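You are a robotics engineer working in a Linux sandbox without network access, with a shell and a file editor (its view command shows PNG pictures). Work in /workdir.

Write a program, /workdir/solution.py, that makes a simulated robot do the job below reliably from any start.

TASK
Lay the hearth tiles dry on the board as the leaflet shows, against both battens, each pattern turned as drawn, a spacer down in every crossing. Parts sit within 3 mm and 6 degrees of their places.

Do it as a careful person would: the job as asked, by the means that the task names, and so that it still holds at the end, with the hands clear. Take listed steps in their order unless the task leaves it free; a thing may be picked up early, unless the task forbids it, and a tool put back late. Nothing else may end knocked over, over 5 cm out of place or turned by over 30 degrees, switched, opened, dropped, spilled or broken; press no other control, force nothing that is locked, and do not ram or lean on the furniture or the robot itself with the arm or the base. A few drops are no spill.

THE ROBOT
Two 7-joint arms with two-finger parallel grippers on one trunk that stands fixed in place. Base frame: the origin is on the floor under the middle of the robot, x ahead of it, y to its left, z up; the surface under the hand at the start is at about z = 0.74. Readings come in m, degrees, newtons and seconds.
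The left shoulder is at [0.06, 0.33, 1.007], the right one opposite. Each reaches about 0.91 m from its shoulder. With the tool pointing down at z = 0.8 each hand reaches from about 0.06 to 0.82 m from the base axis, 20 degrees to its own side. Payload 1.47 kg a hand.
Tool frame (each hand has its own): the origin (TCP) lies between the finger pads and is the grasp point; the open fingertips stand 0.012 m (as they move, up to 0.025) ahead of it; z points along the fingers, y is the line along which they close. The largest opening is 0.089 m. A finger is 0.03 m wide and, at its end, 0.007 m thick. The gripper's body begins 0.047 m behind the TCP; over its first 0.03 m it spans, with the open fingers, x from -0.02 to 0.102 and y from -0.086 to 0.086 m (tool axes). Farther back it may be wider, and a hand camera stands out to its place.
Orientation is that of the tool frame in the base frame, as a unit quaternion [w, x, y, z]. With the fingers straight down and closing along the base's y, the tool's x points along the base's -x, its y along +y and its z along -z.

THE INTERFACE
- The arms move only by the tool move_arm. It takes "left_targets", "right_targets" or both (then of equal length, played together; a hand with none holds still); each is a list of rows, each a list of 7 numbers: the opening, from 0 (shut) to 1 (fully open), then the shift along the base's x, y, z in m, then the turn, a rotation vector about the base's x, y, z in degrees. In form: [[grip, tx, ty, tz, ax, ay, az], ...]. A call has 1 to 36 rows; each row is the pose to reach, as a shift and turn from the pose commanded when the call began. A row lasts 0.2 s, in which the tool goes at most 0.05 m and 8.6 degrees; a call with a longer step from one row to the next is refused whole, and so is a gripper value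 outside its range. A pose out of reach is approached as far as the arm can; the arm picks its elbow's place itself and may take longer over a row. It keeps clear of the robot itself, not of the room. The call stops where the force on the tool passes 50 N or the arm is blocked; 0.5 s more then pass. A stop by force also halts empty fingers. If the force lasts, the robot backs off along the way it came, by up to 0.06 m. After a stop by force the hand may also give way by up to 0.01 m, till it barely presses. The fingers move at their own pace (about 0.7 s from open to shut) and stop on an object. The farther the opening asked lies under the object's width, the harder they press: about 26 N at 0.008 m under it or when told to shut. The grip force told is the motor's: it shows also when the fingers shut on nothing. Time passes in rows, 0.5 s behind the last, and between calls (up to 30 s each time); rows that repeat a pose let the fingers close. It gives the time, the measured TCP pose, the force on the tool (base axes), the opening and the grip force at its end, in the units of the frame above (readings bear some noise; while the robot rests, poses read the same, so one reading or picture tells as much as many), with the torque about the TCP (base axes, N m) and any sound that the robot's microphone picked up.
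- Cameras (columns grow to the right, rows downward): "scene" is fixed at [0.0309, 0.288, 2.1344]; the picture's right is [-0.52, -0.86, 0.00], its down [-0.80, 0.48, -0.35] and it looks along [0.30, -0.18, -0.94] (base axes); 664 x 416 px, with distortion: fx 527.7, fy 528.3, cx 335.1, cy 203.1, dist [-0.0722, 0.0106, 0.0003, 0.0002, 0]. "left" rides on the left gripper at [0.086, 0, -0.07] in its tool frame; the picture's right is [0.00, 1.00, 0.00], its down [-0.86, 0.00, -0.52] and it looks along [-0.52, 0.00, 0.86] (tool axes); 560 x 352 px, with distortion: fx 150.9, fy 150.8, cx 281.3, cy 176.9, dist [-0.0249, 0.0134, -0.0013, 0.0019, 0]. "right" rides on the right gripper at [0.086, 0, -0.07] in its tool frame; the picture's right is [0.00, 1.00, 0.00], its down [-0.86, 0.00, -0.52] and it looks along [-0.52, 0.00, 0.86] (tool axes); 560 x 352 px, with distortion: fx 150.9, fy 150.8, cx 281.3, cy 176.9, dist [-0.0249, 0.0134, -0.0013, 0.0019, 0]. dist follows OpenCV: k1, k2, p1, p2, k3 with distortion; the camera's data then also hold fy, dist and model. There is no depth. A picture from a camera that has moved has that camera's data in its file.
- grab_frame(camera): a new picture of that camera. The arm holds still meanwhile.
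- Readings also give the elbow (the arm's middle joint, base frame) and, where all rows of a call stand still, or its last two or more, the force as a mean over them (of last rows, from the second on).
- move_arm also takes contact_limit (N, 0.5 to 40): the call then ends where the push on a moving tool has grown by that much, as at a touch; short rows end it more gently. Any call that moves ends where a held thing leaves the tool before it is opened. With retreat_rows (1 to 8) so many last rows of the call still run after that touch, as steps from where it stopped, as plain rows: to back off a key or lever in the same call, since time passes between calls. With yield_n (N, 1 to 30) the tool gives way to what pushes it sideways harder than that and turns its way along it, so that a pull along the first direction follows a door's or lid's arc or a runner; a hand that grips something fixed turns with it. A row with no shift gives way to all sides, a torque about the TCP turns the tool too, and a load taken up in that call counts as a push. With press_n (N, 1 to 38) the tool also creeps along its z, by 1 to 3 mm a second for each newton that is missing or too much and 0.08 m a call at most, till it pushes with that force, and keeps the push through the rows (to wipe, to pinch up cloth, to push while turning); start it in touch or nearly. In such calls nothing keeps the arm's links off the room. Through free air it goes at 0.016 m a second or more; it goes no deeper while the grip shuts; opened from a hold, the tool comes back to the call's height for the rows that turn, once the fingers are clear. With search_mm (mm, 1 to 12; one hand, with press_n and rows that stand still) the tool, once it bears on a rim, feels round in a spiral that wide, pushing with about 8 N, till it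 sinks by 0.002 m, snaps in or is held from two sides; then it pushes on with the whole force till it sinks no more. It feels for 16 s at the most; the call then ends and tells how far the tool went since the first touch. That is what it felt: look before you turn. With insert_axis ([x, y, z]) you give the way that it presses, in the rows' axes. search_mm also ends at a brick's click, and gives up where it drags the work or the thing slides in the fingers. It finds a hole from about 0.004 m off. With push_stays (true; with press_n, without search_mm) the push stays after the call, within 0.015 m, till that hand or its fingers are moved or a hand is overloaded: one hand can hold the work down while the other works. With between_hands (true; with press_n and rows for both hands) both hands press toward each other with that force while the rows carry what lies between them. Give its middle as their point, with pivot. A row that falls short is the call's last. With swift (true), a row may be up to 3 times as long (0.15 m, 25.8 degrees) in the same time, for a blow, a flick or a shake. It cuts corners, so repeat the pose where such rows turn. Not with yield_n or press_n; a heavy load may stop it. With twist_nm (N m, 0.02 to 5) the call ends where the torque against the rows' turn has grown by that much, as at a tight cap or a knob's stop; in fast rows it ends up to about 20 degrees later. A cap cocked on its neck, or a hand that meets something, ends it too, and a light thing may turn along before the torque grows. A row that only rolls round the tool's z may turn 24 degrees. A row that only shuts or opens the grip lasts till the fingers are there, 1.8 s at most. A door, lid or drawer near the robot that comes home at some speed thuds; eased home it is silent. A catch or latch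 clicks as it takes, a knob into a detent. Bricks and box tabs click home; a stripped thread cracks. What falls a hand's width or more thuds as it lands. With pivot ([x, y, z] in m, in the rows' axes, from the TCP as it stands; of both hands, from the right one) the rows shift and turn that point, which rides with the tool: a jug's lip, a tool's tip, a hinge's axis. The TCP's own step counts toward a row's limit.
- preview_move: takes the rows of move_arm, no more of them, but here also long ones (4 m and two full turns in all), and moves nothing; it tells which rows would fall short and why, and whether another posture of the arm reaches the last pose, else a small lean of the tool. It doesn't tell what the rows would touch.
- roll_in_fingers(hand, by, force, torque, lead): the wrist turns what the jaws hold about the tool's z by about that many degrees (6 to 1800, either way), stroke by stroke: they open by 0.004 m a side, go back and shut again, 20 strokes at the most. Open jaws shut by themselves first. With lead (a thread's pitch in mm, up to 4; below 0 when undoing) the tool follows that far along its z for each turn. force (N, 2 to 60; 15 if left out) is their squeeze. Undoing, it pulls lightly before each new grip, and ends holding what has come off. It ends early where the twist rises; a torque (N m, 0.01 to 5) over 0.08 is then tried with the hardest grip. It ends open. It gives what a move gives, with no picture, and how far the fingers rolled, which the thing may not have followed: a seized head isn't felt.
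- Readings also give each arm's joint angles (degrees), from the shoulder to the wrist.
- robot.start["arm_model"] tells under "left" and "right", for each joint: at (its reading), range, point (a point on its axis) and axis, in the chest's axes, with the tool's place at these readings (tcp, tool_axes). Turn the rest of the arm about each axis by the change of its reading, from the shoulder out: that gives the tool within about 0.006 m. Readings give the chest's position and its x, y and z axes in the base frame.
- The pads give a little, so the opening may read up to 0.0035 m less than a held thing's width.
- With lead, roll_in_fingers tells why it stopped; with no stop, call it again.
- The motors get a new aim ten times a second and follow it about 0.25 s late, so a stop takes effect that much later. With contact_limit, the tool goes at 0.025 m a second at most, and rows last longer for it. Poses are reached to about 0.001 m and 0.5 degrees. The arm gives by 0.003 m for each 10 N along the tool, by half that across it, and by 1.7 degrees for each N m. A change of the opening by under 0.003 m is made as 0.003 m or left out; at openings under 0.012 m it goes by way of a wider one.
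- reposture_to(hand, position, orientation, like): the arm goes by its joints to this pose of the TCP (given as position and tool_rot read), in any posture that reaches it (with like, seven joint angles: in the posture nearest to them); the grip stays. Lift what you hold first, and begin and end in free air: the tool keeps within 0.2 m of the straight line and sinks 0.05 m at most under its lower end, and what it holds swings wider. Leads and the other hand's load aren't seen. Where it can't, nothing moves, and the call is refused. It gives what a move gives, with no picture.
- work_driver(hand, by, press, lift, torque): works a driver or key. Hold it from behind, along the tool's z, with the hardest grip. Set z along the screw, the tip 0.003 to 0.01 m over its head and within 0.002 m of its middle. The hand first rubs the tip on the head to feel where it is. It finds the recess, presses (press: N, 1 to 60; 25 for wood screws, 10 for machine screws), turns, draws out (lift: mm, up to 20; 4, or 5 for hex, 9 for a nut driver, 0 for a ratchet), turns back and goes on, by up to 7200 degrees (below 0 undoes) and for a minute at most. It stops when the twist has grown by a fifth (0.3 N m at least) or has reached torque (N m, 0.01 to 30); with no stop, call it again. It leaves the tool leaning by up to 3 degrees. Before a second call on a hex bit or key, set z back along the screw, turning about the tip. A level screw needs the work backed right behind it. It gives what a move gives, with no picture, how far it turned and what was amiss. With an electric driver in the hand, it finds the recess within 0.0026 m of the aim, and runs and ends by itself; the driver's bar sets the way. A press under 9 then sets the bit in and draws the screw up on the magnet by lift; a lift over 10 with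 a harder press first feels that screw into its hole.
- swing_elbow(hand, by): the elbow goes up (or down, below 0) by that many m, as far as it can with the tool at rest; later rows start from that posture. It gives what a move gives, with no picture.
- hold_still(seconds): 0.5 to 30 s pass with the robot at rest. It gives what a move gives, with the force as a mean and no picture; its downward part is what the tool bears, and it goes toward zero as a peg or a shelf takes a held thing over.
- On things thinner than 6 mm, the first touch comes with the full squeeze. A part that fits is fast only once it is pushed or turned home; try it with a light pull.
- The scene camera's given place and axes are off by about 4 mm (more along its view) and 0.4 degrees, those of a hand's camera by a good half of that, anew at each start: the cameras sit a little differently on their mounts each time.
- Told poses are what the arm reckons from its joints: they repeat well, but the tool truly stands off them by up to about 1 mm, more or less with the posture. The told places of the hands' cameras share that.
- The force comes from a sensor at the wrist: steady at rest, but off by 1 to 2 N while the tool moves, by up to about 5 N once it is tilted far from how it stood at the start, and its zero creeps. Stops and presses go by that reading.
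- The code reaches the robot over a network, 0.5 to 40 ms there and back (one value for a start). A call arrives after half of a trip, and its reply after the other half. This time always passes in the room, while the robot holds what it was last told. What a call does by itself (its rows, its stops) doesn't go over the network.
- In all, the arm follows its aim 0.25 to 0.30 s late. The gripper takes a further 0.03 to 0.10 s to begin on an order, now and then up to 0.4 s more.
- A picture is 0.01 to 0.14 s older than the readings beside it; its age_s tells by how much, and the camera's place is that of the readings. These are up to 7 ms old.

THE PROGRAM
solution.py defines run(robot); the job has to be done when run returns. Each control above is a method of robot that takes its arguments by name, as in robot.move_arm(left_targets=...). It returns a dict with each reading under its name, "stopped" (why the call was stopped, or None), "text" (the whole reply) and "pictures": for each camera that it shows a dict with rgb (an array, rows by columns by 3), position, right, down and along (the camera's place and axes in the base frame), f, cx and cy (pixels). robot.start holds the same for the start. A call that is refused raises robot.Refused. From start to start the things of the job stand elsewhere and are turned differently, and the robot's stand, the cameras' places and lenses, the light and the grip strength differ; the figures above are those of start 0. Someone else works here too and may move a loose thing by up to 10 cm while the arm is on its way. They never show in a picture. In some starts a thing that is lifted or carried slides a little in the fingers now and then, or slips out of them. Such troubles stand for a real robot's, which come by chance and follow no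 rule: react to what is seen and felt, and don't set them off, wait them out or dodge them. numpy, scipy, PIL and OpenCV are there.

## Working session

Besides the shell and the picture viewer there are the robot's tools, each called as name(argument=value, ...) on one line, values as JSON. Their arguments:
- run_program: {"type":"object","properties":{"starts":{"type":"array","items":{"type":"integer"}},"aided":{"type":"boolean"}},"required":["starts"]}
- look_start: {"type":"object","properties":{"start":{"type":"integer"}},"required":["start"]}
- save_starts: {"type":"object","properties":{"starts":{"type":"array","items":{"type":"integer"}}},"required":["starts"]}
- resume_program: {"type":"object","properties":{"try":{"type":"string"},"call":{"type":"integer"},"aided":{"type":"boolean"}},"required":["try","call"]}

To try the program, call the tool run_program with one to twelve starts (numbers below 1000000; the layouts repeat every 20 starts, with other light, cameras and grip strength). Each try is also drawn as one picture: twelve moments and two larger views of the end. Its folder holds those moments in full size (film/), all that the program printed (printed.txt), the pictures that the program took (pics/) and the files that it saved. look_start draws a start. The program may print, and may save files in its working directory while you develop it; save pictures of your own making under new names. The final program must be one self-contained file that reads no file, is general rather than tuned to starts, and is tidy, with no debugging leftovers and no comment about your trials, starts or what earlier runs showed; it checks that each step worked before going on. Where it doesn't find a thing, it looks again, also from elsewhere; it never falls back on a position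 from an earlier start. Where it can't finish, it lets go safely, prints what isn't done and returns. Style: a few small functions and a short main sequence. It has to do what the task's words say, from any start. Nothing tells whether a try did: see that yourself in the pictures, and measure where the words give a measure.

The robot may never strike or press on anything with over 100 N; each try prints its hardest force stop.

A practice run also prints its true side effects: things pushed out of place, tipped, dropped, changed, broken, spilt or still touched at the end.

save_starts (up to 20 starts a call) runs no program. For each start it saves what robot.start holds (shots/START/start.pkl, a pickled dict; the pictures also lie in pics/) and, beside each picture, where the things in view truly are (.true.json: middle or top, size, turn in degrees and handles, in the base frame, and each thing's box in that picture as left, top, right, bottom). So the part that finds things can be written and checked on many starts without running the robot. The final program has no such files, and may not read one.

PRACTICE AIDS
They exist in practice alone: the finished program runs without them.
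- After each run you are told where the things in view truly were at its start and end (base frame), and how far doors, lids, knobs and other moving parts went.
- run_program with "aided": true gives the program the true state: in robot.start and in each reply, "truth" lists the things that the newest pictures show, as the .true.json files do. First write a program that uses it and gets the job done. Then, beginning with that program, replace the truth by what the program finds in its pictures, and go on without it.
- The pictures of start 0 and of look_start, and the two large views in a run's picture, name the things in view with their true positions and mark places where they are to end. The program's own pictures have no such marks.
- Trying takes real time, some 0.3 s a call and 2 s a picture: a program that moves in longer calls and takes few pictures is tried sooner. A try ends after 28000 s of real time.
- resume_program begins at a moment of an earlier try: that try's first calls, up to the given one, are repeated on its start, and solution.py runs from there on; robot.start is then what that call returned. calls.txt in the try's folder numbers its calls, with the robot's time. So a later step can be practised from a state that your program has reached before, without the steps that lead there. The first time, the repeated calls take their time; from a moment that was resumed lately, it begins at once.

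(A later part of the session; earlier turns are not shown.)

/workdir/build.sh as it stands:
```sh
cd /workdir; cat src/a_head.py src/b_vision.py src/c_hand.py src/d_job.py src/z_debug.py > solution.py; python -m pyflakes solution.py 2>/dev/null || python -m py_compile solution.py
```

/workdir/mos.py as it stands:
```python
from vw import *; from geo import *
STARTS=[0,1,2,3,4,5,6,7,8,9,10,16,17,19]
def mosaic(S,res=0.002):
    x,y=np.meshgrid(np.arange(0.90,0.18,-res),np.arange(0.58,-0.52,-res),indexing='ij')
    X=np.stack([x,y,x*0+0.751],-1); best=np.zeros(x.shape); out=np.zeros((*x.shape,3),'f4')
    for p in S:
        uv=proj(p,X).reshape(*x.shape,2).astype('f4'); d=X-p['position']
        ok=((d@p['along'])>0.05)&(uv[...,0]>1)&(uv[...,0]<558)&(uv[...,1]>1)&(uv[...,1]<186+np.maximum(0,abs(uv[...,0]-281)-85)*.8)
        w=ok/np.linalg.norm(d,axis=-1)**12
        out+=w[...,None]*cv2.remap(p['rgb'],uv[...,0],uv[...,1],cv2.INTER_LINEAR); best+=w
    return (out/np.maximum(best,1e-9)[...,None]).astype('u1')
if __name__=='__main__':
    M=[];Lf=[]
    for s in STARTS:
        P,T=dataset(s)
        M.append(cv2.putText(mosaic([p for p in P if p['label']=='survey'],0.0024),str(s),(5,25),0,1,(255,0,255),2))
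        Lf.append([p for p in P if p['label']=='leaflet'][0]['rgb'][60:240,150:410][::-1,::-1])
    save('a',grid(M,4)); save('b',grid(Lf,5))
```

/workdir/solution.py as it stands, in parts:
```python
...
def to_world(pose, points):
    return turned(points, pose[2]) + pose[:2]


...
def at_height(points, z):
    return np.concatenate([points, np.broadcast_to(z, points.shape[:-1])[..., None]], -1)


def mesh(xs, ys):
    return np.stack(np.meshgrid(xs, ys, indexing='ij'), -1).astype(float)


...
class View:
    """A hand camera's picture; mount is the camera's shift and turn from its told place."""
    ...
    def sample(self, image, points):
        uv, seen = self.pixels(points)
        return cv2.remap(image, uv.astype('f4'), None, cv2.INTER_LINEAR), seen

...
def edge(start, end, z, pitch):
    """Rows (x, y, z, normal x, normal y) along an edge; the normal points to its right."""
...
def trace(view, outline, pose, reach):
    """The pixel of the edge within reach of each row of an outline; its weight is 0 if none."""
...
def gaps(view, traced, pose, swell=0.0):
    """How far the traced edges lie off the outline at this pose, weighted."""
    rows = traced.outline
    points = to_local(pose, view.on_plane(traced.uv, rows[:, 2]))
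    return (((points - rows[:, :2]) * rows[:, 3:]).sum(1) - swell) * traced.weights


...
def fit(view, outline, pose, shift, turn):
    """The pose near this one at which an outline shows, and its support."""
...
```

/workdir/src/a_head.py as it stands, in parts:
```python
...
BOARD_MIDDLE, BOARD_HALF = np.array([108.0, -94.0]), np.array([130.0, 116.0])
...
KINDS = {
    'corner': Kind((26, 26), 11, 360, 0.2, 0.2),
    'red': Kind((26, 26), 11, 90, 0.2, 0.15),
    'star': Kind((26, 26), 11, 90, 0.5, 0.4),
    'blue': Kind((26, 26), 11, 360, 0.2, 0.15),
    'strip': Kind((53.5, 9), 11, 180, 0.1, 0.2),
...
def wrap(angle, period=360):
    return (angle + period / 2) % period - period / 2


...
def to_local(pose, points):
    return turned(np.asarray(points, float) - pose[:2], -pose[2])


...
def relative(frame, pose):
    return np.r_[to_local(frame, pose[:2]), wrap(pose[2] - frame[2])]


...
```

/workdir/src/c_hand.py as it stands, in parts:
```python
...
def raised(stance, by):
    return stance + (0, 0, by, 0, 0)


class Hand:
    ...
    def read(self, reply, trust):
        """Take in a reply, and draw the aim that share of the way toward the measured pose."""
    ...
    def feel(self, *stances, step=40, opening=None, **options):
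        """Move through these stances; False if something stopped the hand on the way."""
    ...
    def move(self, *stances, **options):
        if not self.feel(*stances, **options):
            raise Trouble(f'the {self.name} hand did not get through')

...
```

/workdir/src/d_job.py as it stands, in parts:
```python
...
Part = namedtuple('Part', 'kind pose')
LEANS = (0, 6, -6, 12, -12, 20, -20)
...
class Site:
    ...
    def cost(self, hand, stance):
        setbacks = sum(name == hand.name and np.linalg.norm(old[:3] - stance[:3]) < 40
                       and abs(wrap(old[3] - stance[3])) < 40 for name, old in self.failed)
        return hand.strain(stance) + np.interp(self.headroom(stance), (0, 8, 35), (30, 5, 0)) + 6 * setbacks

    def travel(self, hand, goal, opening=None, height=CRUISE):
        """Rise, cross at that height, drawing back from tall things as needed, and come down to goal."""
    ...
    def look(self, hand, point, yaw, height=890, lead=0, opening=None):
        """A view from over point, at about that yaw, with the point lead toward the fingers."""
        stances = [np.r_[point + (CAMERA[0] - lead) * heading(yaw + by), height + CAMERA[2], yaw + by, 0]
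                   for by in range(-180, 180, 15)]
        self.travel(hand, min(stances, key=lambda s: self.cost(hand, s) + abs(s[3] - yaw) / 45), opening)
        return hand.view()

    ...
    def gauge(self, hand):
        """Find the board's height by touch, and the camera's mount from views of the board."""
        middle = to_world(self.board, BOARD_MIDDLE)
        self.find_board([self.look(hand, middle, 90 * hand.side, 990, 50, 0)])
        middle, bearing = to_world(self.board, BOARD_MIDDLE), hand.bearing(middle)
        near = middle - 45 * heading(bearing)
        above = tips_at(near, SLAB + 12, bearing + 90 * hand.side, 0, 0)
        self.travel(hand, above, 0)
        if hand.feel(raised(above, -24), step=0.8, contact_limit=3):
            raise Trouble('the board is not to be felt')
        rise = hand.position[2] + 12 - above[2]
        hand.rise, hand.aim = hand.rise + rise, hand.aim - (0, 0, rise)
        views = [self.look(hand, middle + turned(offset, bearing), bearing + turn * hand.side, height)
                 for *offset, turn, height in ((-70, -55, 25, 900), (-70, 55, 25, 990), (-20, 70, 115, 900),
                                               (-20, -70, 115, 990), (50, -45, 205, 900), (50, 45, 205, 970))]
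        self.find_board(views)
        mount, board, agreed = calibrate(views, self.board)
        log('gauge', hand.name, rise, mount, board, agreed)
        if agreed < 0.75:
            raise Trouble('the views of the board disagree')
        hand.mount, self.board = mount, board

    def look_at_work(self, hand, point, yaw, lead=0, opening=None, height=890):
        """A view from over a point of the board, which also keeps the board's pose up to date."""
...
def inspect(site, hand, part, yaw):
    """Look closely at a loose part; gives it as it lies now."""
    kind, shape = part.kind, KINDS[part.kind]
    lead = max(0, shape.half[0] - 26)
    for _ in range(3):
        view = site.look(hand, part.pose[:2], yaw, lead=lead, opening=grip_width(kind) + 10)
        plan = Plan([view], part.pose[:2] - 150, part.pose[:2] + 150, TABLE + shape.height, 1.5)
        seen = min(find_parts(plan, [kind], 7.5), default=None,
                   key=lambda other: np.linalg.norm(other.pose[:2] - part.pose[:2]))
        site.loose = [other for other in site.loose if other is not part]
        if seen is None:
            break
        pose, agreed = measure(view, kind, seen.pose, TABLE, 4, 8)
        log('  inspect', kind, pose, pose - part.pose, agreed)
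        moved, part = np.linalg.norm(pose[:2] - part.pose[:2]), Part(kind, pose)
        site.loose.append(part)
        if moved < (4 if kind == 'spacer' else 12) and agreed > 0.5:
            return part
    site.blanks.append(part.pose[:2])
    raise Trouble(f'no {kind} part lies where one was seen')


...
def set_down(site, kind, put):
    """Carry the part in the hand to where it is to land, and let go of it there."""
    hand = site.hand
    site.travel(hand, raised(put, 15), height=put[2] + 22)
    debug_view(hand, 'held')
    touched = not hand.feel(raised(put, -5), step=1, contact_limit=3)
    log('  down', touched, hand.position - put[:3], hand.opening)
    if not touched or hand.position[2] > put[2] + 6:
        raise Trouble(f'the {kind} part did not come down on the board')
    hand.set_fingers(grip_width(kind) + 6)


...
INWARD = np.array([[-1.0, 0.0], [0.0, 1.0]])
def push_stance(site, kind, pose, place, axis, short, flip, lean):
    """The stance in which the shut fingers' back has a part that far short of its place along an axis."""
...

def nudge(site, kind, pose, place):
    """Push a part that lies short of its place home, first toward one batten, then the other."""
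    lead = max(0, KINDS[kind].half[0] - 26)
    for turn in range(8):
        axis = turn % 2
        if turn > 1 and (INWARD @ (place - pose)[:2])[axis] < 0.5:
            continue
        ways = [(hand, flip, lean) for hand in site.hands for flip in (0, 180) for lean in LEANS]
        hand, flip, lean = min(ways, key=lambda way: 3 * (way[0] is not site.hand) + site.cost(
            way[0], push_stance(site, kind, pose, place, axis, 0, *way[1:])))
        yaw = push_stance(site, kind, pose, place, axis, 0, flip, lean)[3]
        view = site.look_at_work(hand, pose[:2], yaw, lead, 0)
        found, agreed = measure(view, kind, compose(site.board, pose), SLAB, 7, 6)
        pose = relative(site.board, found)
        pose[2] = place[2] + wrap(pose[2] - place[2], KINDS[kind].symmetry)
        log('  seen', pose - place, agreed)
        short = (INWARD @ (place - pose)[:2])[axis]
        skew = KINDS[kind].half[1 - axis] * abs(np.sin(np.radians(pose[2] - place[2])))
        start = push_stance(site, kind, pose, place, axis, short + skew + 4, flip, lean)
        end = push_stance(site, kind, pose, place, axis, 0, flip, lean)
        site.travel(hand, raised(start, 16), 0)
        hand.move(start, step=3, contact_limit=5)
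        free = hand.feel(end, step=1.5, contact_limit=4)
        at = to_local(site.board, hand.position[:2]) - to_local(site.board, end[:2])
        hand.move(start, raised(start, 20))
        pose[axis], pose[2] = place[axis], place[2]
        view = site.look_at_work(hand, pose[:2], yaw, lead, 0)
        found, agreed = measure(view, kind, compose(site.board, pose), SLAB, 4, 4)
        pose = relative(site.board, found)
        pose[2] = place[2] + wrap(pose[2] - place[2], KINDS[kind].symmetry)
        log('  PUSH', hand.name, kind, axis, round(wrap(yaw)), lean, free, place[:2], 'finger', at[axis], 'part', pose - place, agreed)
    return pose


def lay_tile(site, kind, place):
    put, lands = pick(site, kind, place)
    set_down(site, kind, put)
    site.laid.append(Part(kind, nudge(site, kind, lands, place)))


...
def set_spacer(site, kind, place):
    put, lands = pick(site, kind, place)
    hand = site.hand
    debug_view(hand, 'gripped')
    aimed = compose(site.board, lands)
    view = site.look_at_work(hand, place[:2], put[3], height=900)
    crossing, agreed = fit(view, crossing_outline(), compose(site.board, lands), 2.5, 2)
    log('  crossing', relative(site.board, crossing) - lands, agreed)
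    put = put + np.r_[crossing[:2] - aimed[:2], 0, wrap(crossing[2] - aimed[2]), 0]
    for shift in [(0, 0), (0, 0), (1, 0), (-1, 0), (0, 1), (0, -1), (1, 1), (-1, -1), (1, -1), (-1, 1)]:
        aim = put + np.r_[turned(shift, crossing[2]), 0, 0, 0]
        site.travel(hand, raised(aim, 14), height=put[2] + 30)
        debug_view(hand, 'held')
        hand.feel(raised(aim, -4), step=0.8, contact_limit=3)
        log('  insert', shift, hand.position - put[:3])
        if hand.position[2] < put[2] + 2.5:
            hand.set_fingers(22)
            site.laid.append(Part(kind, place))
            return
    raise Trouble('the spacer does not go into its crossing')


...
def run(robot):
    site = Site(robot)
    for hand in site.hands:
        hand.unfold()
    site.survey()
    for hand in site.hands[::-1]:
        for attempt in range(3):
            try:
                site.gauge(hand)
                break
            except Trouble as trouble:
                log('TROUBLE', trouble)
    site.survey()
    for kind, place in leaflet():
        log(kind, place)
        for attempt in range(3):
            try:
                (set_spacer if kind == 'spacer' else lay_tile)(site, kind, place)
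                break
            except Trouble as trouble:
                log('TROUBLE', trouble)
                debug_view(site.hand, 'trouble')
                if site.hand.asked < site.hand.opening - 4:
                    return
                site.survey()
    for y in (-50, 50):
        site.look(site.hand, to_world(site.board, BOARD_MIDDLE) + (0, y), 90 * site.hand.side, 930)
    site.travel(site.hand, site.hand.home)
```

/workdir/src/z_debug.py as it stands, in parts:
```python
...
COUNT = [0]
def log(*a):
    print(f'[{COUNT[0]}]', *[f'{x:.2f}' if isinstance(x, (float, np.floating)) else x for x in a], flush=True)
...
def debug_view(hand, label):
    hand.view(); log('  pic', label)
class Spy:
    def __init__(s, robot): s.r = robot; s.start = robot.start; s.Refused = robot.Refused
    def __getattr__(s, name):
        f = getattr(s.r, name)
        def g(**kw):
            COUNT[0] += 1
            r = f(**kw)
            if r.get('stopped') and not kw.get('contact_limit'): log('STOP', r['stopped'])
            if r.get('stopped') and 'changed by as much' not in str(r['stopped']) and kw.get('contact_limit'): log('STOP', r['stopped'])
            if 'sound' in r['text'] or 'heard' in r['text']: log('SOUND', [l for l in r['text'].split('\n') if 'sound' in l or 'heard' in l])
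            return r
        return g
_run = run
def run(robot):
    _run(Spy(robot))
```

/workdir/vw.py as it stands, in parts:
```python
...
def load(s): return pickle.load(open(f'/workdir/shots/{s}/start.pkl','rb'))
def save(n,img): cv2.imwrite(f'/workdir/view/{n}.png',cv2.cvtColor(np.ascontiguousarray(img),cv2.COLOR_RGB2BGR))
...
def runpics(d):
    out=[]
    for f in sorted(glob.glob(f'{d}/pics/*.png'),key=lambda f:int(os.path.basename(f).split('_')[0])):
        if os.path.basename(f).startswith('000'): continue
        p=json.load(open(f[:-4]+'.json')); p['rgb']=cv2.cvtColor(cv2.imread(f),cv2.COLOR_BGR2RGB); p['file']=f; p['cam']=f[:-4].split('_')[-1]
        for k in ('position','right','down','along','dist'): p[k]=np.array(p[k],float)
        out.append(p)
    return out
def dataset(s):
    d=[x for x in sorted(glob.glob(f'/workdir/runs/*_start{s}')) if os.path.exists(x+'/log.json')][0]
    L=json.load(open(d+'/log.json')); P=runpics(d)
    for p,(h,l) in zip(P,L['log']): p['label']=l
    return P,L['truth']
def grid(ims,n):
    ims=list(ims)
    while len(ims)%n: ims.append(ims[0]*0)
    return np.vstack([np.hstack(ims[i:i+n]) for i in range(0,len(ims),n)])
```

View /workdir/start0/pics/000_scene.png

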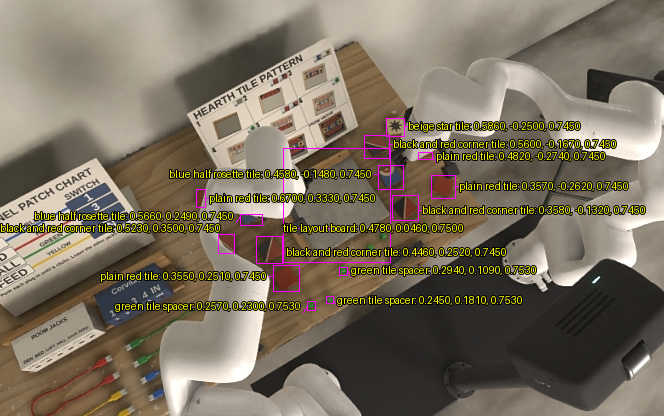

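```bash
cd /workdir && sed -n 60,85p runs/012_start0/calls.txt | cut -c1-200; cat > t1.py <<'EOF'
from vw import *
import solution as S
P=runpics('runs/012_start0')
for i,p in enumerate(P): print(i,p['file'][-13:],p['position'].round(3))
EOF
python t1.py | sed -n 22,32p
```

```text
60 99.6 s move_arm
61 99.6 s grab_frame
62 113.6 s move_arm
63 115.0 s move_arm
64 115.0 s grab_frame
65 117.8 s move_arm
66 120.8 s move_arm
67 122.5 s move_arm
68 124.9 s move_arm
69 124.9 s grab_frame
70 128.9 s move_arm
71 130.3 s move_arm
72 131.2 s move_arm
73 134.4 s move_arm
74 134.4 s grab_frame
75 136.6 s move_arm
76 138.4 s move_arm
77 138.4 s grab_frame
78 142.0 s move_arm
79 142.0 s grab_frame
80 143.8 s move_arm
81 143.8 s grab_frame
82 146.0 s move_arm
83 146.0 s grab_frame
84 147.8 s move_arm
85 147.8 s grab_frame
21 064_right.png [ 0.34 -0.07  1.03]
22 /067_left.png [0.34 0.33 1.03]
23 /070_left.png [0.51 0.33 1.03]
24 /072_left.png [0.51 0.07 1.03]
25 /074_left.png [0.34 0.07 1.03]
26 /078_left.png [0.45 0.25 0.89]
27 /084_left.png [0.53 0.2  0.86]
28 /090_left.png [0.53 0.12 0.89]
29 /094_left.png [0.61 0.09 0.86]
30 /096_left.png [0.34 0.33 1.03]
31 /099_left.png [0.51 0.33 1.03]
```

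```bash
cd /workdir && cat > t1.py <<'EOF'
from vw import *
import solution as S
P=runpics('runs/012_start0')
p=P[28]
mount=np.array([1.97,-1.11,1.99,-0.02,-0.18,-0.1])
v=S.View(p,mount,0.2)
board=np.array([570.39,153.87,270.41])
board=S.fit(v,S.BOARD_OUTLINE,board,3,.6)[0]
g=S.mesh(np.arange(-30,110,0.25),np.arange(30,-110,-0.25))
im,_=v.sample(v.rgb,S.at_height(S.to_world(board,g),763.))
im=im.transpose(1,0,2).clip(0,255).astype('u1')
a=cv2.resize(p['rgb'],None,fx=2,fy=2,interpolation=cv2.INTER_CUBIC)
im=cv2.resize(im,(704,704))
save('a',np.hstack([a,im]))
EOF
python t1.py
```

```text
(no output)
```

View /workdir/view/a.png

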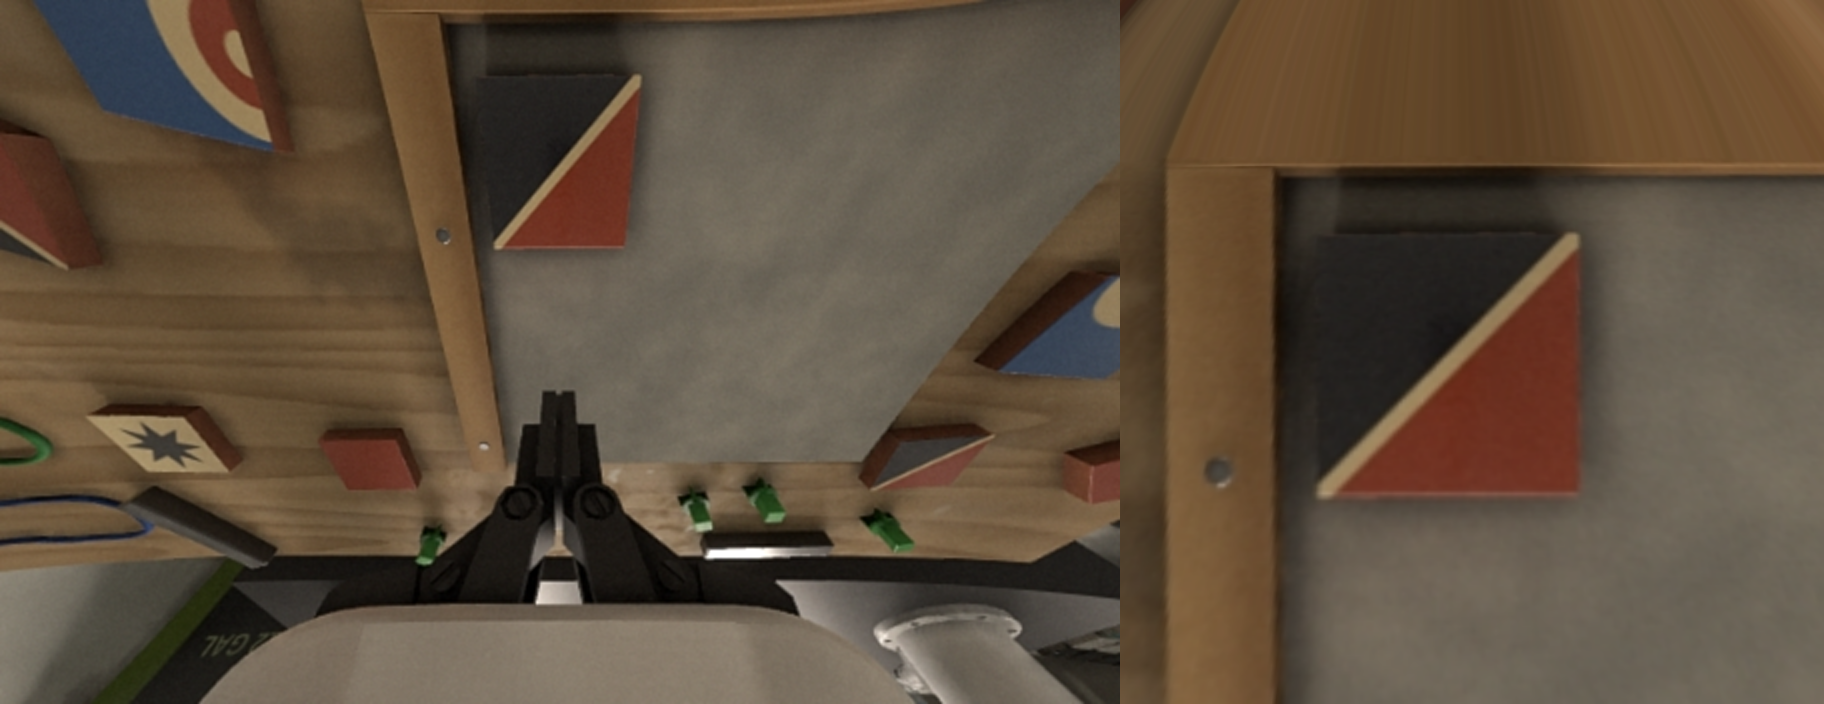

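```bash
cd /workdir && python - <<'EOF'
import re
s=open('src/d_job.py').read()
a=s.index('def nudge('); b=s.index('def lay_tile(')
s=s[:a]+'''def nudge(site, kind, pose, place):
    """Push a part that lies short of its place home, first toward one batten, then the other."""
    lead = max(0, KINDS[kind].half[0] - 26)
    pose = pose.copy()
    view = site.look_at_work(site.hand, pose[:2], site.hand.stance[3], lead, 0)
    record(site, view, 'landed', kind, pose, place)
    for axis in (0, 1):
        ways = [(hand, flip, lean) for hand in site.hands for flip in (0, 180) for lean in LEANS]
        hand, flip, lean = min(ways, key=lambda way: 3 * (way[0] is not site.hand) + site.cost(
            way[0], push_stance(site, kind, pose, place, axis, 0, *way[1:])))
        yaw = push_stance(site, kind, pose, place, axis, 0, flip, lean)[3]
        view = site.look_at_work(hand, pose[:2], yaw, lead, 0)
        record(site, view, 'before', kind, pose, place)
        short = (INWARD @ (place - pose)[:2])[axis]
        start = push_stance(site, kind, pose, place, axis, short + 6, flip, lean)
        end = push_stance(site, kind, pose, place, axis, 0, flip, lean)
        site.travel(hand, raised(start, 16), 0)
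        hand.move(start, step=3, contact_limit=5)
        free = hand.feel(end, step=1.5, contact_limit=4)
        at = to_local(site.board, hand.position[:2]) - to_local(site.board, end[:2])
        hand.move(start, raised(start, 20))
        pose[axis], pose[2] = place[axis], place[2]
        log('  PUSH', hand.name, kind, axis, round(wrap(yaw)), lean, free, place[:2], 'finger', at[axis])
    view = site.look_at_work(hand, pose[:2], yaw, lead, 0)
    record(site, view, 'after', kind, pose, place)
    return pose


'''+s[b:]
s=s.replace("if agreed < 0.75:","if agreed < 0.65:")
s=s.replace("    debug_view(hand, 'gripped')\n","    record(site, hand.view(), 'gripped', kind, lands, place)\n")
s=s.replace("    log('  crossing',","    record(site, view, 'crossing', kind, lands, place)\n    log('  crossing',")
s=s.replace("        debug_view(hand, 'held')\n        hand.feel(raised(aim, -4)","        record(site, hand.view(), 'held', kind, lands, place)\n        hand.feel(raised(aim, -4)")
s=s.replace("            site.laid.append(Part(kind, place))\n            return","            record(site, site.look_at_work(hand, place[:2], put[3]), 'after', kind, lands, place)\n            site.laid.append(Part(kind, place))\n            return")
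s=s.replace("    debug_view(hand, 'held')\n    touched","    record(site, hand.view(), 'held', kind, relative(site.board, put[[0, 1, 3]]), put)\n    touched")
s=s.replace("        moved, part = np","        record(site, view, 'inspect', kind, pose, pose)\n        moved, part = np")
s=s.replace("        site.look(site.hand, to_world(site.board, BOARD_MIDDLE) + (0, y), 90 * site.hand.side, 930)","        record(site, site.look(site.hand, to_world(site.board, BOARD_MIDDLE) + (0, y), 90 * site.hand.side, 930), 'end', None, None, None)")
s=s.replace("debug_view(site.hand, 'trouble')","record(site, site.hand.view(), 'trouble', kind, None, place)")
open('src/d_job.py','w').write(s)
z=open('src/z_debug.py').read()
z=z.replace("class Spy:","""RECORDS = []; LAST = [None]
def record(site, view, label, kind, pose, place):
    import pickle
    h = site.hand
    pic = {k: v for k, v in view.picture.items()}
    RECORDS.append(dict(call=COUNT[0], label=label, kind=kind, pose=None if pose is None else np.array(pose), place=None if place is None else np.array(place), board=site.board.copy(), mount=h.mount.copy(), rise=h.rise, hand=h.name,
        stance=h.stance, position=h.position.copy(), opening=h.opening, picture=pic, truth=LAST[0], laid=[tuple(p) for p in site.laid]))
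def dump():
    import pickle
    pickle.dump(RECORDS, open('records.pkl', 'wb'))
class Spy:""")
z=z.replace("            r = f(**kw)\n","            r = f(**kw)\n            if name == 'grab_frame': LAST[0] = r.get('truth')\n")
z=z.replace("    _run(Spy(robot))","    try:\n        _run(Spy(robot))\n    finally:\n        dump()")
open('src/z_debug.py','w').write(z)
EOF
sh build.sh
```

```text
(no output)
```

run_program(starts=[0], aided=true)

```text
start 0: the program ran to its end; ended at 699 s after 363 calls; force stops 0; side effects: hearth spacer2 on the floor; hearth spacer3 on the floor; hearth spacer5 on the floor; hearth tile11 is still touched; picture: runs/013_start0/film.png
truly, at the start (base frame, m): tile layout board middle [0.478, 0.046, 0.75], turned -90.0 degrees; black and red corner tile middle [0.523, 0.35, 0.745], turned -25.0 degrees; plain red tile middle [0.355, 0.251, 0.745], turned 1.0 degrees; plain red tile middle [0.357, -0.262, 0.745], turned 128.0 degrees; black and red corner tile middle [0.358, -0.132, 0.745], turned -82.0 degrees; beige star tile middle [0.586, -0.25, 0.745], turned -114.0 degrees; blue half rosette tile middle [0.566, 0.249, 0.745], turned -100.0 degrees; blue half rosette tile middle [0.458, -0.148, 0.745], turned -5.0 degrees; beige star tile middle [0.376, 0.376, 0.745], turned -93.0 degrees; black and red corner tile middle [0.446, 0.252, 0.745], turned -88.0 degrees; plain red tile middle [0.67, 0.333, 0.745], turned -31.0 degrees; plain red tile middle [0.482, -0.274, 0.745], turned -117.0 degrees; black and red corner tile middle [0.56, -0.167, 0.745], turned -2.0 degrees; green tile spacer middle [0.257, 0.23, 0.753], turned -125.0 degrees; green tile spacer middle [0.245, 0.181, 0.753],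 turned 20.0 degrees; green tile spacer middle [0.294, 0.109, 0.753], turned 68.0 degrees
truly, at the end (base frame, m): tile layout board middle [0.478, 0.046, 0.75], turned -90.0 degrees; black and red corner tile middle [0.523, 0.35, 0.745], turned -25.0 degrees; plain red tile middle [0.544, 0.072, 0.758], turned 0.0 degrees; plain red tile middle [0.357, -0.262, 0.745], turned 128.0 degrees; black and red corner tile middle [0.544, -0.038, 0.758], turned -180.0 degrees; beige star tile middle [0.491, -0.038, 0.758], turned -90.0 degrees; blue half rosette tile middle [0.49, 0.017, 0.758], turned 90.0 degrees; blue half rosette tile middle [0.49, 0.072, 0.758], turned -90.0 degrees; beige star tile middle [0.49, 0.128, 0.758], turned -90.0 degrees; black and red corner tile middle [0.543, 0.127, 0.758], turned -90.0 degrees; plain red tile middle [0.67, 0.333, 0.745], turned -31.0 degrees; plain red tile middle [0.544, 0.017, 0.758], turned -90.0 degrees; black and red corner tile middle [0.752, -0.345, 0.752], turned -4.0 degrees; green tile spacer middle [0.257, 0.23, 0.753], turned -125.0 degrees; green tile spacer middle [0.245, 0.181, 0.753], turned 20.0 degrees; green tile spacer middle [0.823, -0.397, 0.01], turned 42.0 degrees
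 [0.31 0.33 0.  ]
[267]   down True [-0.31 -0.07  1.2 ] 52.10
[271]   board right [-1.55 -1.79  1.03] 0.72
[274]   board right [ 2.41  1.48 -1.03] 0.76
[278]   PUSH right star 0 1 0 True [192.2 -81.4] finger -0.31
[280]   board right [-0.56 -0.52  0.29] 1.00
[284]   PUSH right star 1 -90 0 True [192.2 -81.4] finger 0.19
[286]   board right [ 0.05  0.25 -0.02] 1.00
[286] spacer [ 53.7 -53.7   0. ]
[289]   inspect spacer [292.74 108.96  67.78] [-1.26  0.96  7.78] 1.00
[289]   pick left 2.28 [292.74 108.96 781.   157.78   0.  ] [517.19 100.49 795.4  540.39   0.  ]
[292]   grip 2.00 [-0.34  0.54 -0.6 ]
[293] TROUBLE the spacer part is not in the grip
[311]   find_board [0.16, 0.22, 0.22, 0.24]
[311] survey [ 901.31 -324.65  268.16] {'corner': 2, 'red': 2, 'star': 0, 'blue': 0, 'strip': 2, 'spacer': 6}
[313]   inspect spacer [ 279.07 -147.86   21.73] [ -0.93   0.14 -38.27] 1.00
[313]   pick right 16.80 [ 282.3  -155.96  783.57  291.73  -20.  ] [ 837.2  -376.32  797.97  538.16  -20.  ]
[316]   grip 11.90 [ 0.3  -0.04  0.03]
[319]   board right [ 3.73  2.59 -0.33] 0.40
[319]   crossing [ 2.75  2.95 -1.86] 0.38
[322]   insert (0, 0) [-0.21 -0.23 -4.17]
[323] SOUND ['heard: thud, thud']
[325]   board right [-2.59  0.65  0.1 ] 0.31
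[325] spacer [109.1 -53.7   0. ]
[327]   inspect spacer [307.8   13.21  17.35] [-0.2  -0.79 17.35] 1.00
[327]   pick right 21.53 [299.48  10.61 783.57 197.35 -20.  ] [ 838.22 -432.67  797.97  537.94  -20.  ]
[330]   grip 11.90 [-0.08  0.09 -0.17]
[333]   board right [-2.03 -0.01 -0.91] 0.38
[333]   crossing [0.29 0.32 0.88] 0.50
[336]   insert (0, 0) [-0.18  0.11 -3.97]
[337] SOUND ['heard: thud']
[339]   board right [-0.3   0.   -0.31] 0.31
[339] spacer [164.5 -53.7   0. ]
[341]   inspect spacer [239.82  68.47  67.78] [-0.18 -1.53 57.78] 1.00
[341]   pick right 19.86 [236.52  60.39 783.57 247.78 -20.  ] [ 832.86 -484.21  797.97  536.71  -20.  ]
[344]   grip 11.90 [-0.12  0.11  0.53]
[347]   board right [-1.59  1.32  0.37] 0.40
[347]   crossing [-0.07  2.81  1.02] 0.41
[350]   insert (0, 0) [-0.11  0.17 -3.57]
[351] SOUND ['heard: thud']
[353]   board right [-1.81 -0.01 -0.61] 0.42
[353] corner [  26.  -136.8   90. ]
[355]   inspect corner [ 559.67 -167.15   -1.76] [-0.33  0.85 -1.76] 0.93
[355]   pick right 6.66 [ 559.67 -167.15  766.8    88.24    0.  ] [ 751.5  -344.75  778.8   446.46    0.  ]
[359]   grip 52.10 [-0.07  0.25 -0.1 ]
[362]   down False [ 0.2  -0.05 -5.4 ] 52.10
[362] TROUBLE the corner part did not come down on the board
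```

```bash
cd /workdir && grep -v "^\[.*pick\|find_board" runs/013_start0/printed.txt | sed -n 4,95p | cut -c1-110; ls runs/013_start0 | head -20
```

```text
[61] survey [570.51 154.03 270.36] {'corner': 4, 'red': 4, 'star': 2, 'blue': 2, 'strip': 2, 'spacer': 6}
[61] corner [ 26. -26.   0.]
[64]   inspect corner [445.03 252.03 272.04] [-0.97  2.03  2.04] 0.82
[67]   grip 52.10 [-0.23 -0.13 -0.2 ]
[70]   down True [0.28 0.13 1.  ] 52.10
[74]   board left [-0.   -0.08 -0.19] 1.00
[76]   board left [-0.18  1.09  0.03] 1.00
[80]   PUSH left corner 0 -180 0 True [ 26. -26.] finger 0.21
[82]   board left [-0.   -1.04  0.  ] 0.97
[86]   PUSH left corner 1 -90 0 False [ 26. -26.] finger -1.42
[88]   board left [-0.    0.36 -0.13] 0.95
[88] red [ 81.4 -26.    0. ]
[90]   inspect red [354.26 250.62   1.12] [-1.74  0.62  1.12] 0.96
[93]   grip 52.10 [0.44 0.48 0.6 ]
[96]   down True [ 0.35 -0.45  1.6 ] 52.10
[100]   board left [ 0.   -0.07  0.07] 1.00
[102]   board left [-0.19 -0.25  0.02] 1.00
[108]   PUSH left red 0 0 0 True [ 81.4 -26. ] finger 0.03
[111]   board left [-0.    0.24 -0.04] 1.00
[115]   PUSH left red 1 -90 0 True [ 81.4 -26. ] finger -1.47
[117]   board left [0.   0.13 0.02] 0.86
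[117] red [136.8 -26.    0. ]
[121]   inspect red [ 481.09 -274.1    63.43] [-0.91  1.9   3.43] 0.96
[124]   grip 52.10 [-0.09  0.1  -0.1 ]
[127]   down True [ 0.15 -0.51  0.7 ] 52.10
[131]   board right [ 0.23 -0.51  0.2 ] 1.00
[133]   board right [ 0.09  0.11 -0.04] 1.00
[137]   PUSH right red 0 0 0 True [136.8 -26. ] finger 0.15
[139]   board right [ 0.07  0.33 -0.02] 0.97
[143]   PUSH right red 1 -90 0 False [136.8 -26. ] finger -1.80
[145]   board right [ 0.57  0.09 -0.06] 0.90
[145] corner [192.2 -26.  -90. ]
[147]   inspect corner [ 357.03 -131.95  277.86] [ 1.03  0.05 -2.14] 0.89
[150]   grip 52.10 [ 0.37 -0.55 -0.2 ]
[153]   down True [ 0.15 -0.51  0.5 ] 52.10
[157]   board right [-0.23  0.    0.03] 0.85
[159]   board right [-0.21  0.31 -0.07] 1.00
[163]   PUSH right corner 0 0 0 True [192.2 -26. ] finger -0.38
[165]   board right [-0.23 -0.28  0.08] 0.98
[169]   PUSH right corner 1 -90 0 False [192.2 -26. ] finger -1.62
[171]   board right [-0.17  0.04 -0.04] 0.95
[171] star [ 26.  -81.4   0. ]
[175]   inspect star [374.94 376.26  -2.65] [-1.06  0.26 -2.65] 1.00
[178]   grip 52.10 [ 0.46 -0.16  0.  ]
[181]   down True [ 0.31 -0.21  1.  ] 52.10
[185]   board left [-0.   -0.23 -0.02] 1.00
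[187]   board left [ 0.18 -0.53 -0.04] 1.00
[191]   PUSH left star 0 -180 0 True [ 26.  -81.4] finger -0.30
[193]   board left [0.   0.28 0.03] 1.00
[197]   PUSH left star 1 -90 0 True [ 26.  -81.4] finger 0.28
[199]   board left [ 0.   -0.09  0.03] 0.97
[199] blue [ 81.4 -81.4   0. ]
[203]   inspect blue [ 457.3  -148.68  354.95] [-0.7  -0.68  4.95] 1.00
[206]   grip 52.10 [-0.3   0.08  0.3 ]
[209]   down True [0.26 0.22 1.1 ] 52.10
[213]   board right [ 0.39 -0.23  0.14] 0.97
[215]   board right [-0.05  0.18 -0.19] 1.00
[219]   PUSH right blue 0 0 0 True [ 81.4 -81.4] finger 0.17
[221]   board right [0.   0.47 0.07] 1.00
[225]   PUSH right blue 1 -90 0 True [ 81.4 -81.4] finger 0.20
[227]   board right [-0.    0.38 -0.  ] 1.00
[227] blue [136.8 -81.4 180. ]
[231]   inspect blue [564.68 248.54 259.79] [-1.32  0.54 -0.21] 1.00
[234]   grip 52.10 [ 0.22 -0.04  0.2 ]
[238]   down True [0.63 0.02 1.2 ] 52.10
[242]   board left [ 0.   -0.49 -0.09] 1.00
[244]   board left [-0.93 -1.02  0.02] 1.00
[248]   PUSH left blue 0 0 0 True [136.8 -81.4] finger 0.37
[251]   board left [ 0.    1.19 -0.03] 1.00
[255]   PUSH left blue 1 -90 0 True [136.8 -81.4] finger 0.07
[257]   board left [-0.19  0.17  0.01] 0.97
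[257] star [192.2 -81.4   0. ]
[261]   inspect star [ 585.39 -250.23   65.99] [ 1.39 -0.23 -4.01] 1.00
[264]   grip 52.10 [0.31 0.33 0.  ]
[267]   down True [-0.31 -0.07  1.2 ] 52.10
[271]   board right [-1.55 -1.79  1.03] 0.72
[274]   board right [ 2.41  1.48 -1.03] 0.76
[278]   PUSH right star 0 1 0 True [192.2 -81.4] finger -0.31
[280]   board right [-0.56 -0.52  0.29] 1.00
[284]   PUSH right star 1 -90 0 True [192.2 -81.4] finger 0.19
[286]   board right [ 0.05  0.25 -0.02] 1.00
[286] spacer [ 53.7 -53.7   0. ]
[289]   inspect spacer [292.74 108.96  67.78] [-1.26  0.96  7.78] 1.00
[292]   grip 2.00 [-0.34  0.54 -0.6 ]
[293] TROUBLE the spacer part is not in the grip
[311] survey [ 901.31 -324.65  268.16] {'corner': 2, 'red': 2, 'star': 0, 'blue': 0, 'strip': 2, 'spacer': 6}
[313]   inspect spacer [ 279.07 -147.86   21.73] [ -0.93   0.14 -38.27] 1.00
[316]   grip 11.90 [ 0.3  -0.04  0.03]
[319]   board right [ 3.73  2.59 -0.33] 0.40
[319]   crossing [ 2.75  2.95 -1.86] 0.38
[322]   insert (0, 0) [-0.21 -0.23 -4.17]
[323] SOUND ['heard: thud, thud']
calls.txt
film
film.png
pics
printed.txt
records.pkl
solution.py
survey11.png
survey311.png
survey61.png
```

```bash
cd /workdir && cat >> vw.py <<'EOF'
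def records(run):
    d=glob.glob(f'/workdir/runs/{run:03d}_*') if isinstance(run,int) else [run]
    return pickle.load(open(d[0]+'/records.pkl','rb'))
def rview(r):
    import solution as S
    return S.View(r['picture'],r['mount'],r['rise'])
def up(im,k=2): return cv2.resize(im,None,fx=k,fy=k,interpolation=cv2.INTER_CUBIC)
EOF
cat > t1.py <<'EOF'
from vw import *
R=records(13)
for i,r in enumerate(R):
    if r['call']>255 and r['call']<300: print(i,r['call'],r['label'],r['kind'],r['stance'].round(1))
ims=[r['picture']['rgb'] for r in R if r['call'] in (271,274,286,289,294)]
save('a',grid(ims,3))
print(R[10]['truth'])
EOF
python t1.py | cut -c1-900
```

```text
41 257 after blue [490.1 -68.3 819.9 -89.8  -0. ]
42 261 inspect star [ 503.2 -220.7  820.   160.    -0. ]
43 266 held star [ 482.   -53.5  793.8 -179.9    0. ]
44 271 landed star [ 396.2  -53.7  819.8 -179.9   -0. ]
45 274 before star [ 5.702e+02 -5.180e+01  8.200e+02  1.200e+00 -1.000e-01]
46 280 before star [ 482.  -124.5  820.   -89.8    0. ]
47 286 after star [ 490.5 -124.1  820.1  -89.9   -0. ]
48 289 inspect spacer [2.078e+02 1.080e+02 8.200e+02 1.800e+02 1.000e-01]
49 294 trouble spacer [292.6 109.1 780.8 157.9   0. ]
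[{'name': 'tile layout board', 'centre': [0.478, 0.046, 0.75], 'size': [0.26, 0.232, 0.02], 'yaw': -90.0, 'tilt': 0, 'foot_top_z': [0.74, 0.76]}, {'name': 'black and red corner tile', 'centre': [0.523, 0.35, 0.745], 'size': [0.052, 0.052, 0.011], 'yaw': -25.0, 'tilt': 0, 'foot_top_z': [0.74, 0.751]}, {'name': 'plain red tile', 'centre': [0.529, 0.073, 0.758], 'size': [0.052, 0.052, 0.011], 'yaw': 0.0, 'tilt': 0, 'foot_top_z': [0.753, 0.764]}, {'name': 'plain red tile', 'centre': [0.357, -0.262, 0.745], 'size': [0.052, 0.052, 0.011], 'yaw': 128.0, 'tilt': 0, 'foot_top_z': [0.74, 0.751]}, {'name': 'black and red corner tile', 'centre': [0.358, -0.132, 0.745], 'size': [0.052, 0.052, 0.011], 'yaw': -82.0, 'tilt': 0, 'foot_top_z': [0.74, 0.751]}, {'name': 'beige star tile', 'centre': [0.586, -0.25, 0.745], 'size': [0.052, 0.052, 0.011], 'yaw': -114.0, 'tilt': 0, 'foot_top_z': [0.74, 0.751]}, 
```

View /workdir/view/a.png

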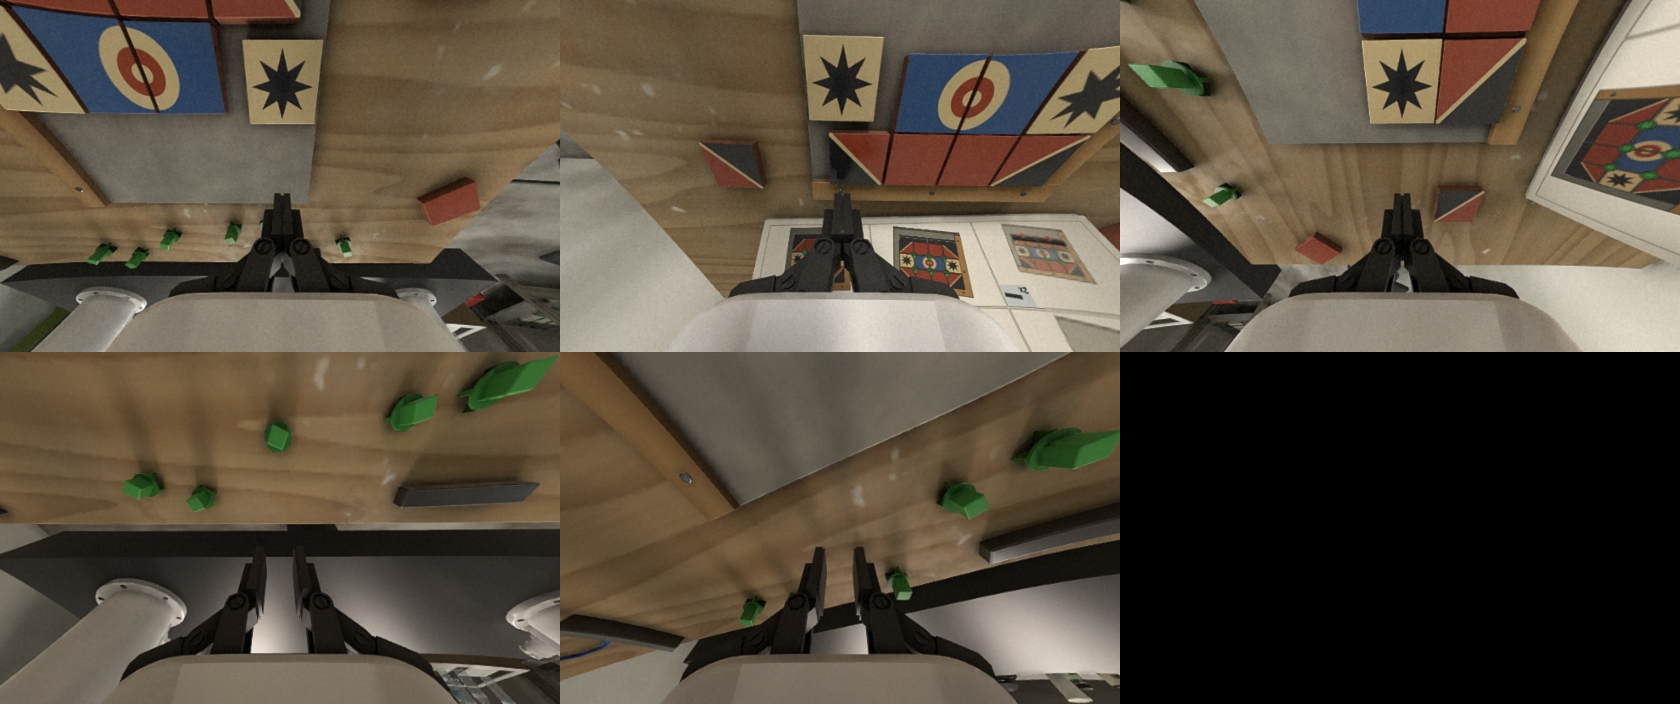

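```bash
cd /workdir && cat > t2.py <<'EOF'
from vw import *
import solution as S
from solution import *
np.set_printoptions(precision=2,suppress=True)
cal=pickle.load(open('cal.pkl','rb'))
print(type(cal), list(cal.items())[:2] if isinstance(cal,dict) else cal[:2])
EOF
python t2.py | cut -c1-600; cat tv8.py | head -40
```

```text
<class 'dict'> [((0, 'right'), (array([ 0.36,  0.14, -0.22, -0.06,  0.19,  0.01]), array([570.85, 153.77, 270.26]))), ((0, 'left'), (array([ 1.49, -1.1 ,  2.02, -0.04, -0.23, -0.2 ]), array([570.33, 154.52, 270.26])))]
exec(open('/workdir/solution.py').read())
from vw import *
P=runpics('runs/011_start0')
import re
m=[l for l in open('runs/011_start0/printed.txt') if 'gauge' in l][-1]
mount=np.array(re.findall(r'\[([^\]]*)\]',m)[1].split(),float); rise=float(m.split()[3]); print(mount,rise)
v=View(P[-1],mount,rise); print(v.eye)
for h in (11,12,13,14,15):
    pose=np.array([270.25,416.29,24.45]); o=box_outline((53.5,9),pose,740,740+h,v.eye)
    t=trace(v,o,pose,3); g=gaps(v,t,pose)/np.maximum(t.weights,1e-6)
    print(h,[ (tuple(n),round(float(np.median(g[(abs(o[:,3:]-n).sum(1)<.1)&(t.weights>0)])),2)) for n in ((1,0),(-1,0),(0,1),(0,-1))])
save('a',cv2.resize(P[-1]['rgb'][:200,140:420],None,fx=4,fy=4,interpolation=cv2.INTER_CUBIC))
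```

```bash
cd /workdir && cat > t2.py <<'EOF'
from vw import *
from solution import *
from mos import STARTS
cal=pickle.load(open('cal.pkl','rb'))
for s in [0,1,2,5,8,9,10,16]:
    P,T=dataset(s)
    res={}
    for p in P:
        if p['label']!='cal' or (s,p['cam']) not in cal: continue
        m,b=cal[(s,p['cam'])]
        v=View(p,m)
        e=to_local(b,v.eye[:2])
        for name,(a,c) in dict(long=((10,0),(230,0)),short=((0,-200),(0,-10))).items():
            d=-e[1] if name=='long' else e[0]
            for z in (760,752):
                o=edge(a,c,z,8)
                t=trace(v,o,b,4.5)
                ok=t.weights>0
                if ok.sum()<8: continue
                g=(gaps(v,t,b)/np.maximum(t.weights,1e-6))[ok]
                res.setdefault((name,z),[]).append((round(d),round(float(np.median(g)),1)))
    print(s)
    for k in res:
        if k[1]==760: print('  ',k,sorted(res[k]))
EOF
python t2.py 2>&1 | cut -c1-220
```

```text
0
   ('long', 760) [(64, 1.0), (64, 1.1), (74, 1.2), (75, 1.2), (93, 1.2), (95, 0.9), (133, 1.0), (134, 1.0), (143, 0.7), (143, 0.9), (143, 1.1), (145, 1.1)]
   ('short', 760) [(48, -0.3), (58, -0.3), (66, -0.2), (78, -0.1), (106, -0.4), (106, -0.1), (107, -0.5), (107, -0.2), (138, -0.1)]
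1
   ('long', 760) [(59, 1.0), (67, 1.0), (73, 0.9), (74, 0.9), (92, 1.3), (94, 0.9), (129, 0.7), (136, 0.9), (142, 1.4), (143, 0.6), (143, 1.0), (144, 1.1)]
   ('short', 760) [(45, -0.3), (59, 0.3), (66, -0.3), (79, 0.2), (106, -0.2), (107, -0.3), (107, -0.3), (108, -0.5), (137, 0.2)]
2
   ('long', 760) [(62, 1.1), (65, 2.3), (71, 2.2), (78, 1.1), (90, 1.3), (97, 0.8), (130, 1.0), (135, 1.1), (138, 1.1), (141, 1.5), (143, 1.2), (150, 0.9)]
   ('short', 760) [(34, 0.0), (46, -0.3), (58, -0.1), (62, -0.2), (81, -0.1), (101, -0.4), (101, -0.3), (101, -0.1), (103, 0.0), (137, -0.3), (155, 0.2)]
5
   ('long', 760) [(62, 1.0), (62, 1.1), (74, 1.1), (76, 1.4), (91, 1.2), (95, 0.8), (130, 0.9), (131, 0.8), (140, 1.0), (141, 1.5), (143, 1.5), (145, 1.0)]
   ('short', 760) [(47, -0.1), (63, -0.0), (67, -0.1), (83, 0.6), (107, -0.3), (107, -0.3), (108, -0.2), (108, -0.1), (137, -0.3)]
8
   ('long', 760) [(62, 1.0), (63, 1.0), (75, 1.0), (75, 1.2), (92, 3.4), (93, 3.6), (131, 0.9), (131, 1.0), (141, 0.4), (143, 1.1), (144, 0.9)]
   ('short', 760) [(46, -0.0), (60, -0.2), (67, 0.1), (80, -0.0), (106, -0.1), (108, -0.3), (108, -0.1), (137, 0.4)]
9
   ('long', 760) [(59, 1.1), (66, 1.1), (68, 1.1), (73, 0.8), (88, 1.1), (98, 0.8), (132, 0.7), (135, 0.9), (137, 0.9), (145, 1.0), (145, 1.4), (148, 1.0)]
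   ('short', 760) [(32, -0.4), (52, -0.0), (56, -0.2), (65, -0.4), (80, 0.0), (98, -0.5), (100, -0.0), (101, -0.3), (103, -0.0), (140, -0.1)]
10
   ('long', 760) [(22, 1.9), (34, 1.7), (46, 1.5), (49, 2.0), (65, 1.9), (87, 1.9), (90, 1.8), (90, 2.2), (92, 1.9), (123, 1.9), (133, 1.4), (141, 2.3)]
   ('short', 760) [(30, -0.5), (30, -0.2), (52, 0.1), (60, -0.2), (60, 0.1), (61, -0.4), (65, -0.4), (104, -0.2), (109, -0.3), (123, -0.3), (129, -0.7)]
16
   ('long', 760) [(60, 1.0), (65, 1.0), (72, 1.2), (73, 1.3), (93, 0.8), (93, 0.9), (132, 1.1), (135, 1.0), (142, 1.0), (144, 0.9), (144, 1.2)]
   ('short', 760) [(48, -0.4), (56, -0.1), (70, -0.0), (77, -0.2), (106, -0.1), (110, -0.2), (111, -0.2), (137, -0.1)]
```

```bash
cd /workdir && cat > t1.py <<'EOF'
from vw import *
from solution import *
R=records(13)
ims=[]
for r in R[2:6]+R[8:12]:
    v=rview(r); b=r['board']
    g=mesh(np.arange(-30,70,0.25),np.arange(30,-70,-0.25))
    im,seen=v.sample(v.rgb,at_height(to_world(b,g),760.))
    im=(im*seen[...,None]*1.5).transpose(1,0,2).clip(0,255).astype('u1').copy()
    for x in (-22,0): im[::8,int((x+30)*4)]=(0,255,255)
    for y in (22,0): im[int((30-y)*4),::8]=(0,255,255)
    print(r['label'],to_local(b,v.eye[:2]),v.eye[2])
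    ims.append(im)
save('a',grid(ims,4))
EOF
python t1.py
```

```text
landed [ 34.72 -41.06] 888.0710426978873
before [ 34.82 -44.74] 888.2745250432679
before [ 25.78 -40.21] 888.2699063579593
after [ 26.59 -25.21] 887.7690152194253
landed [ 89.21 -42.01] 888.2800479153107
before [ 89.33 -41.85] 888.1792673018404
before [ 80.93 -40.56] 888.369408599556
after [ 82.53 -24.71] 888.5760516899312
```

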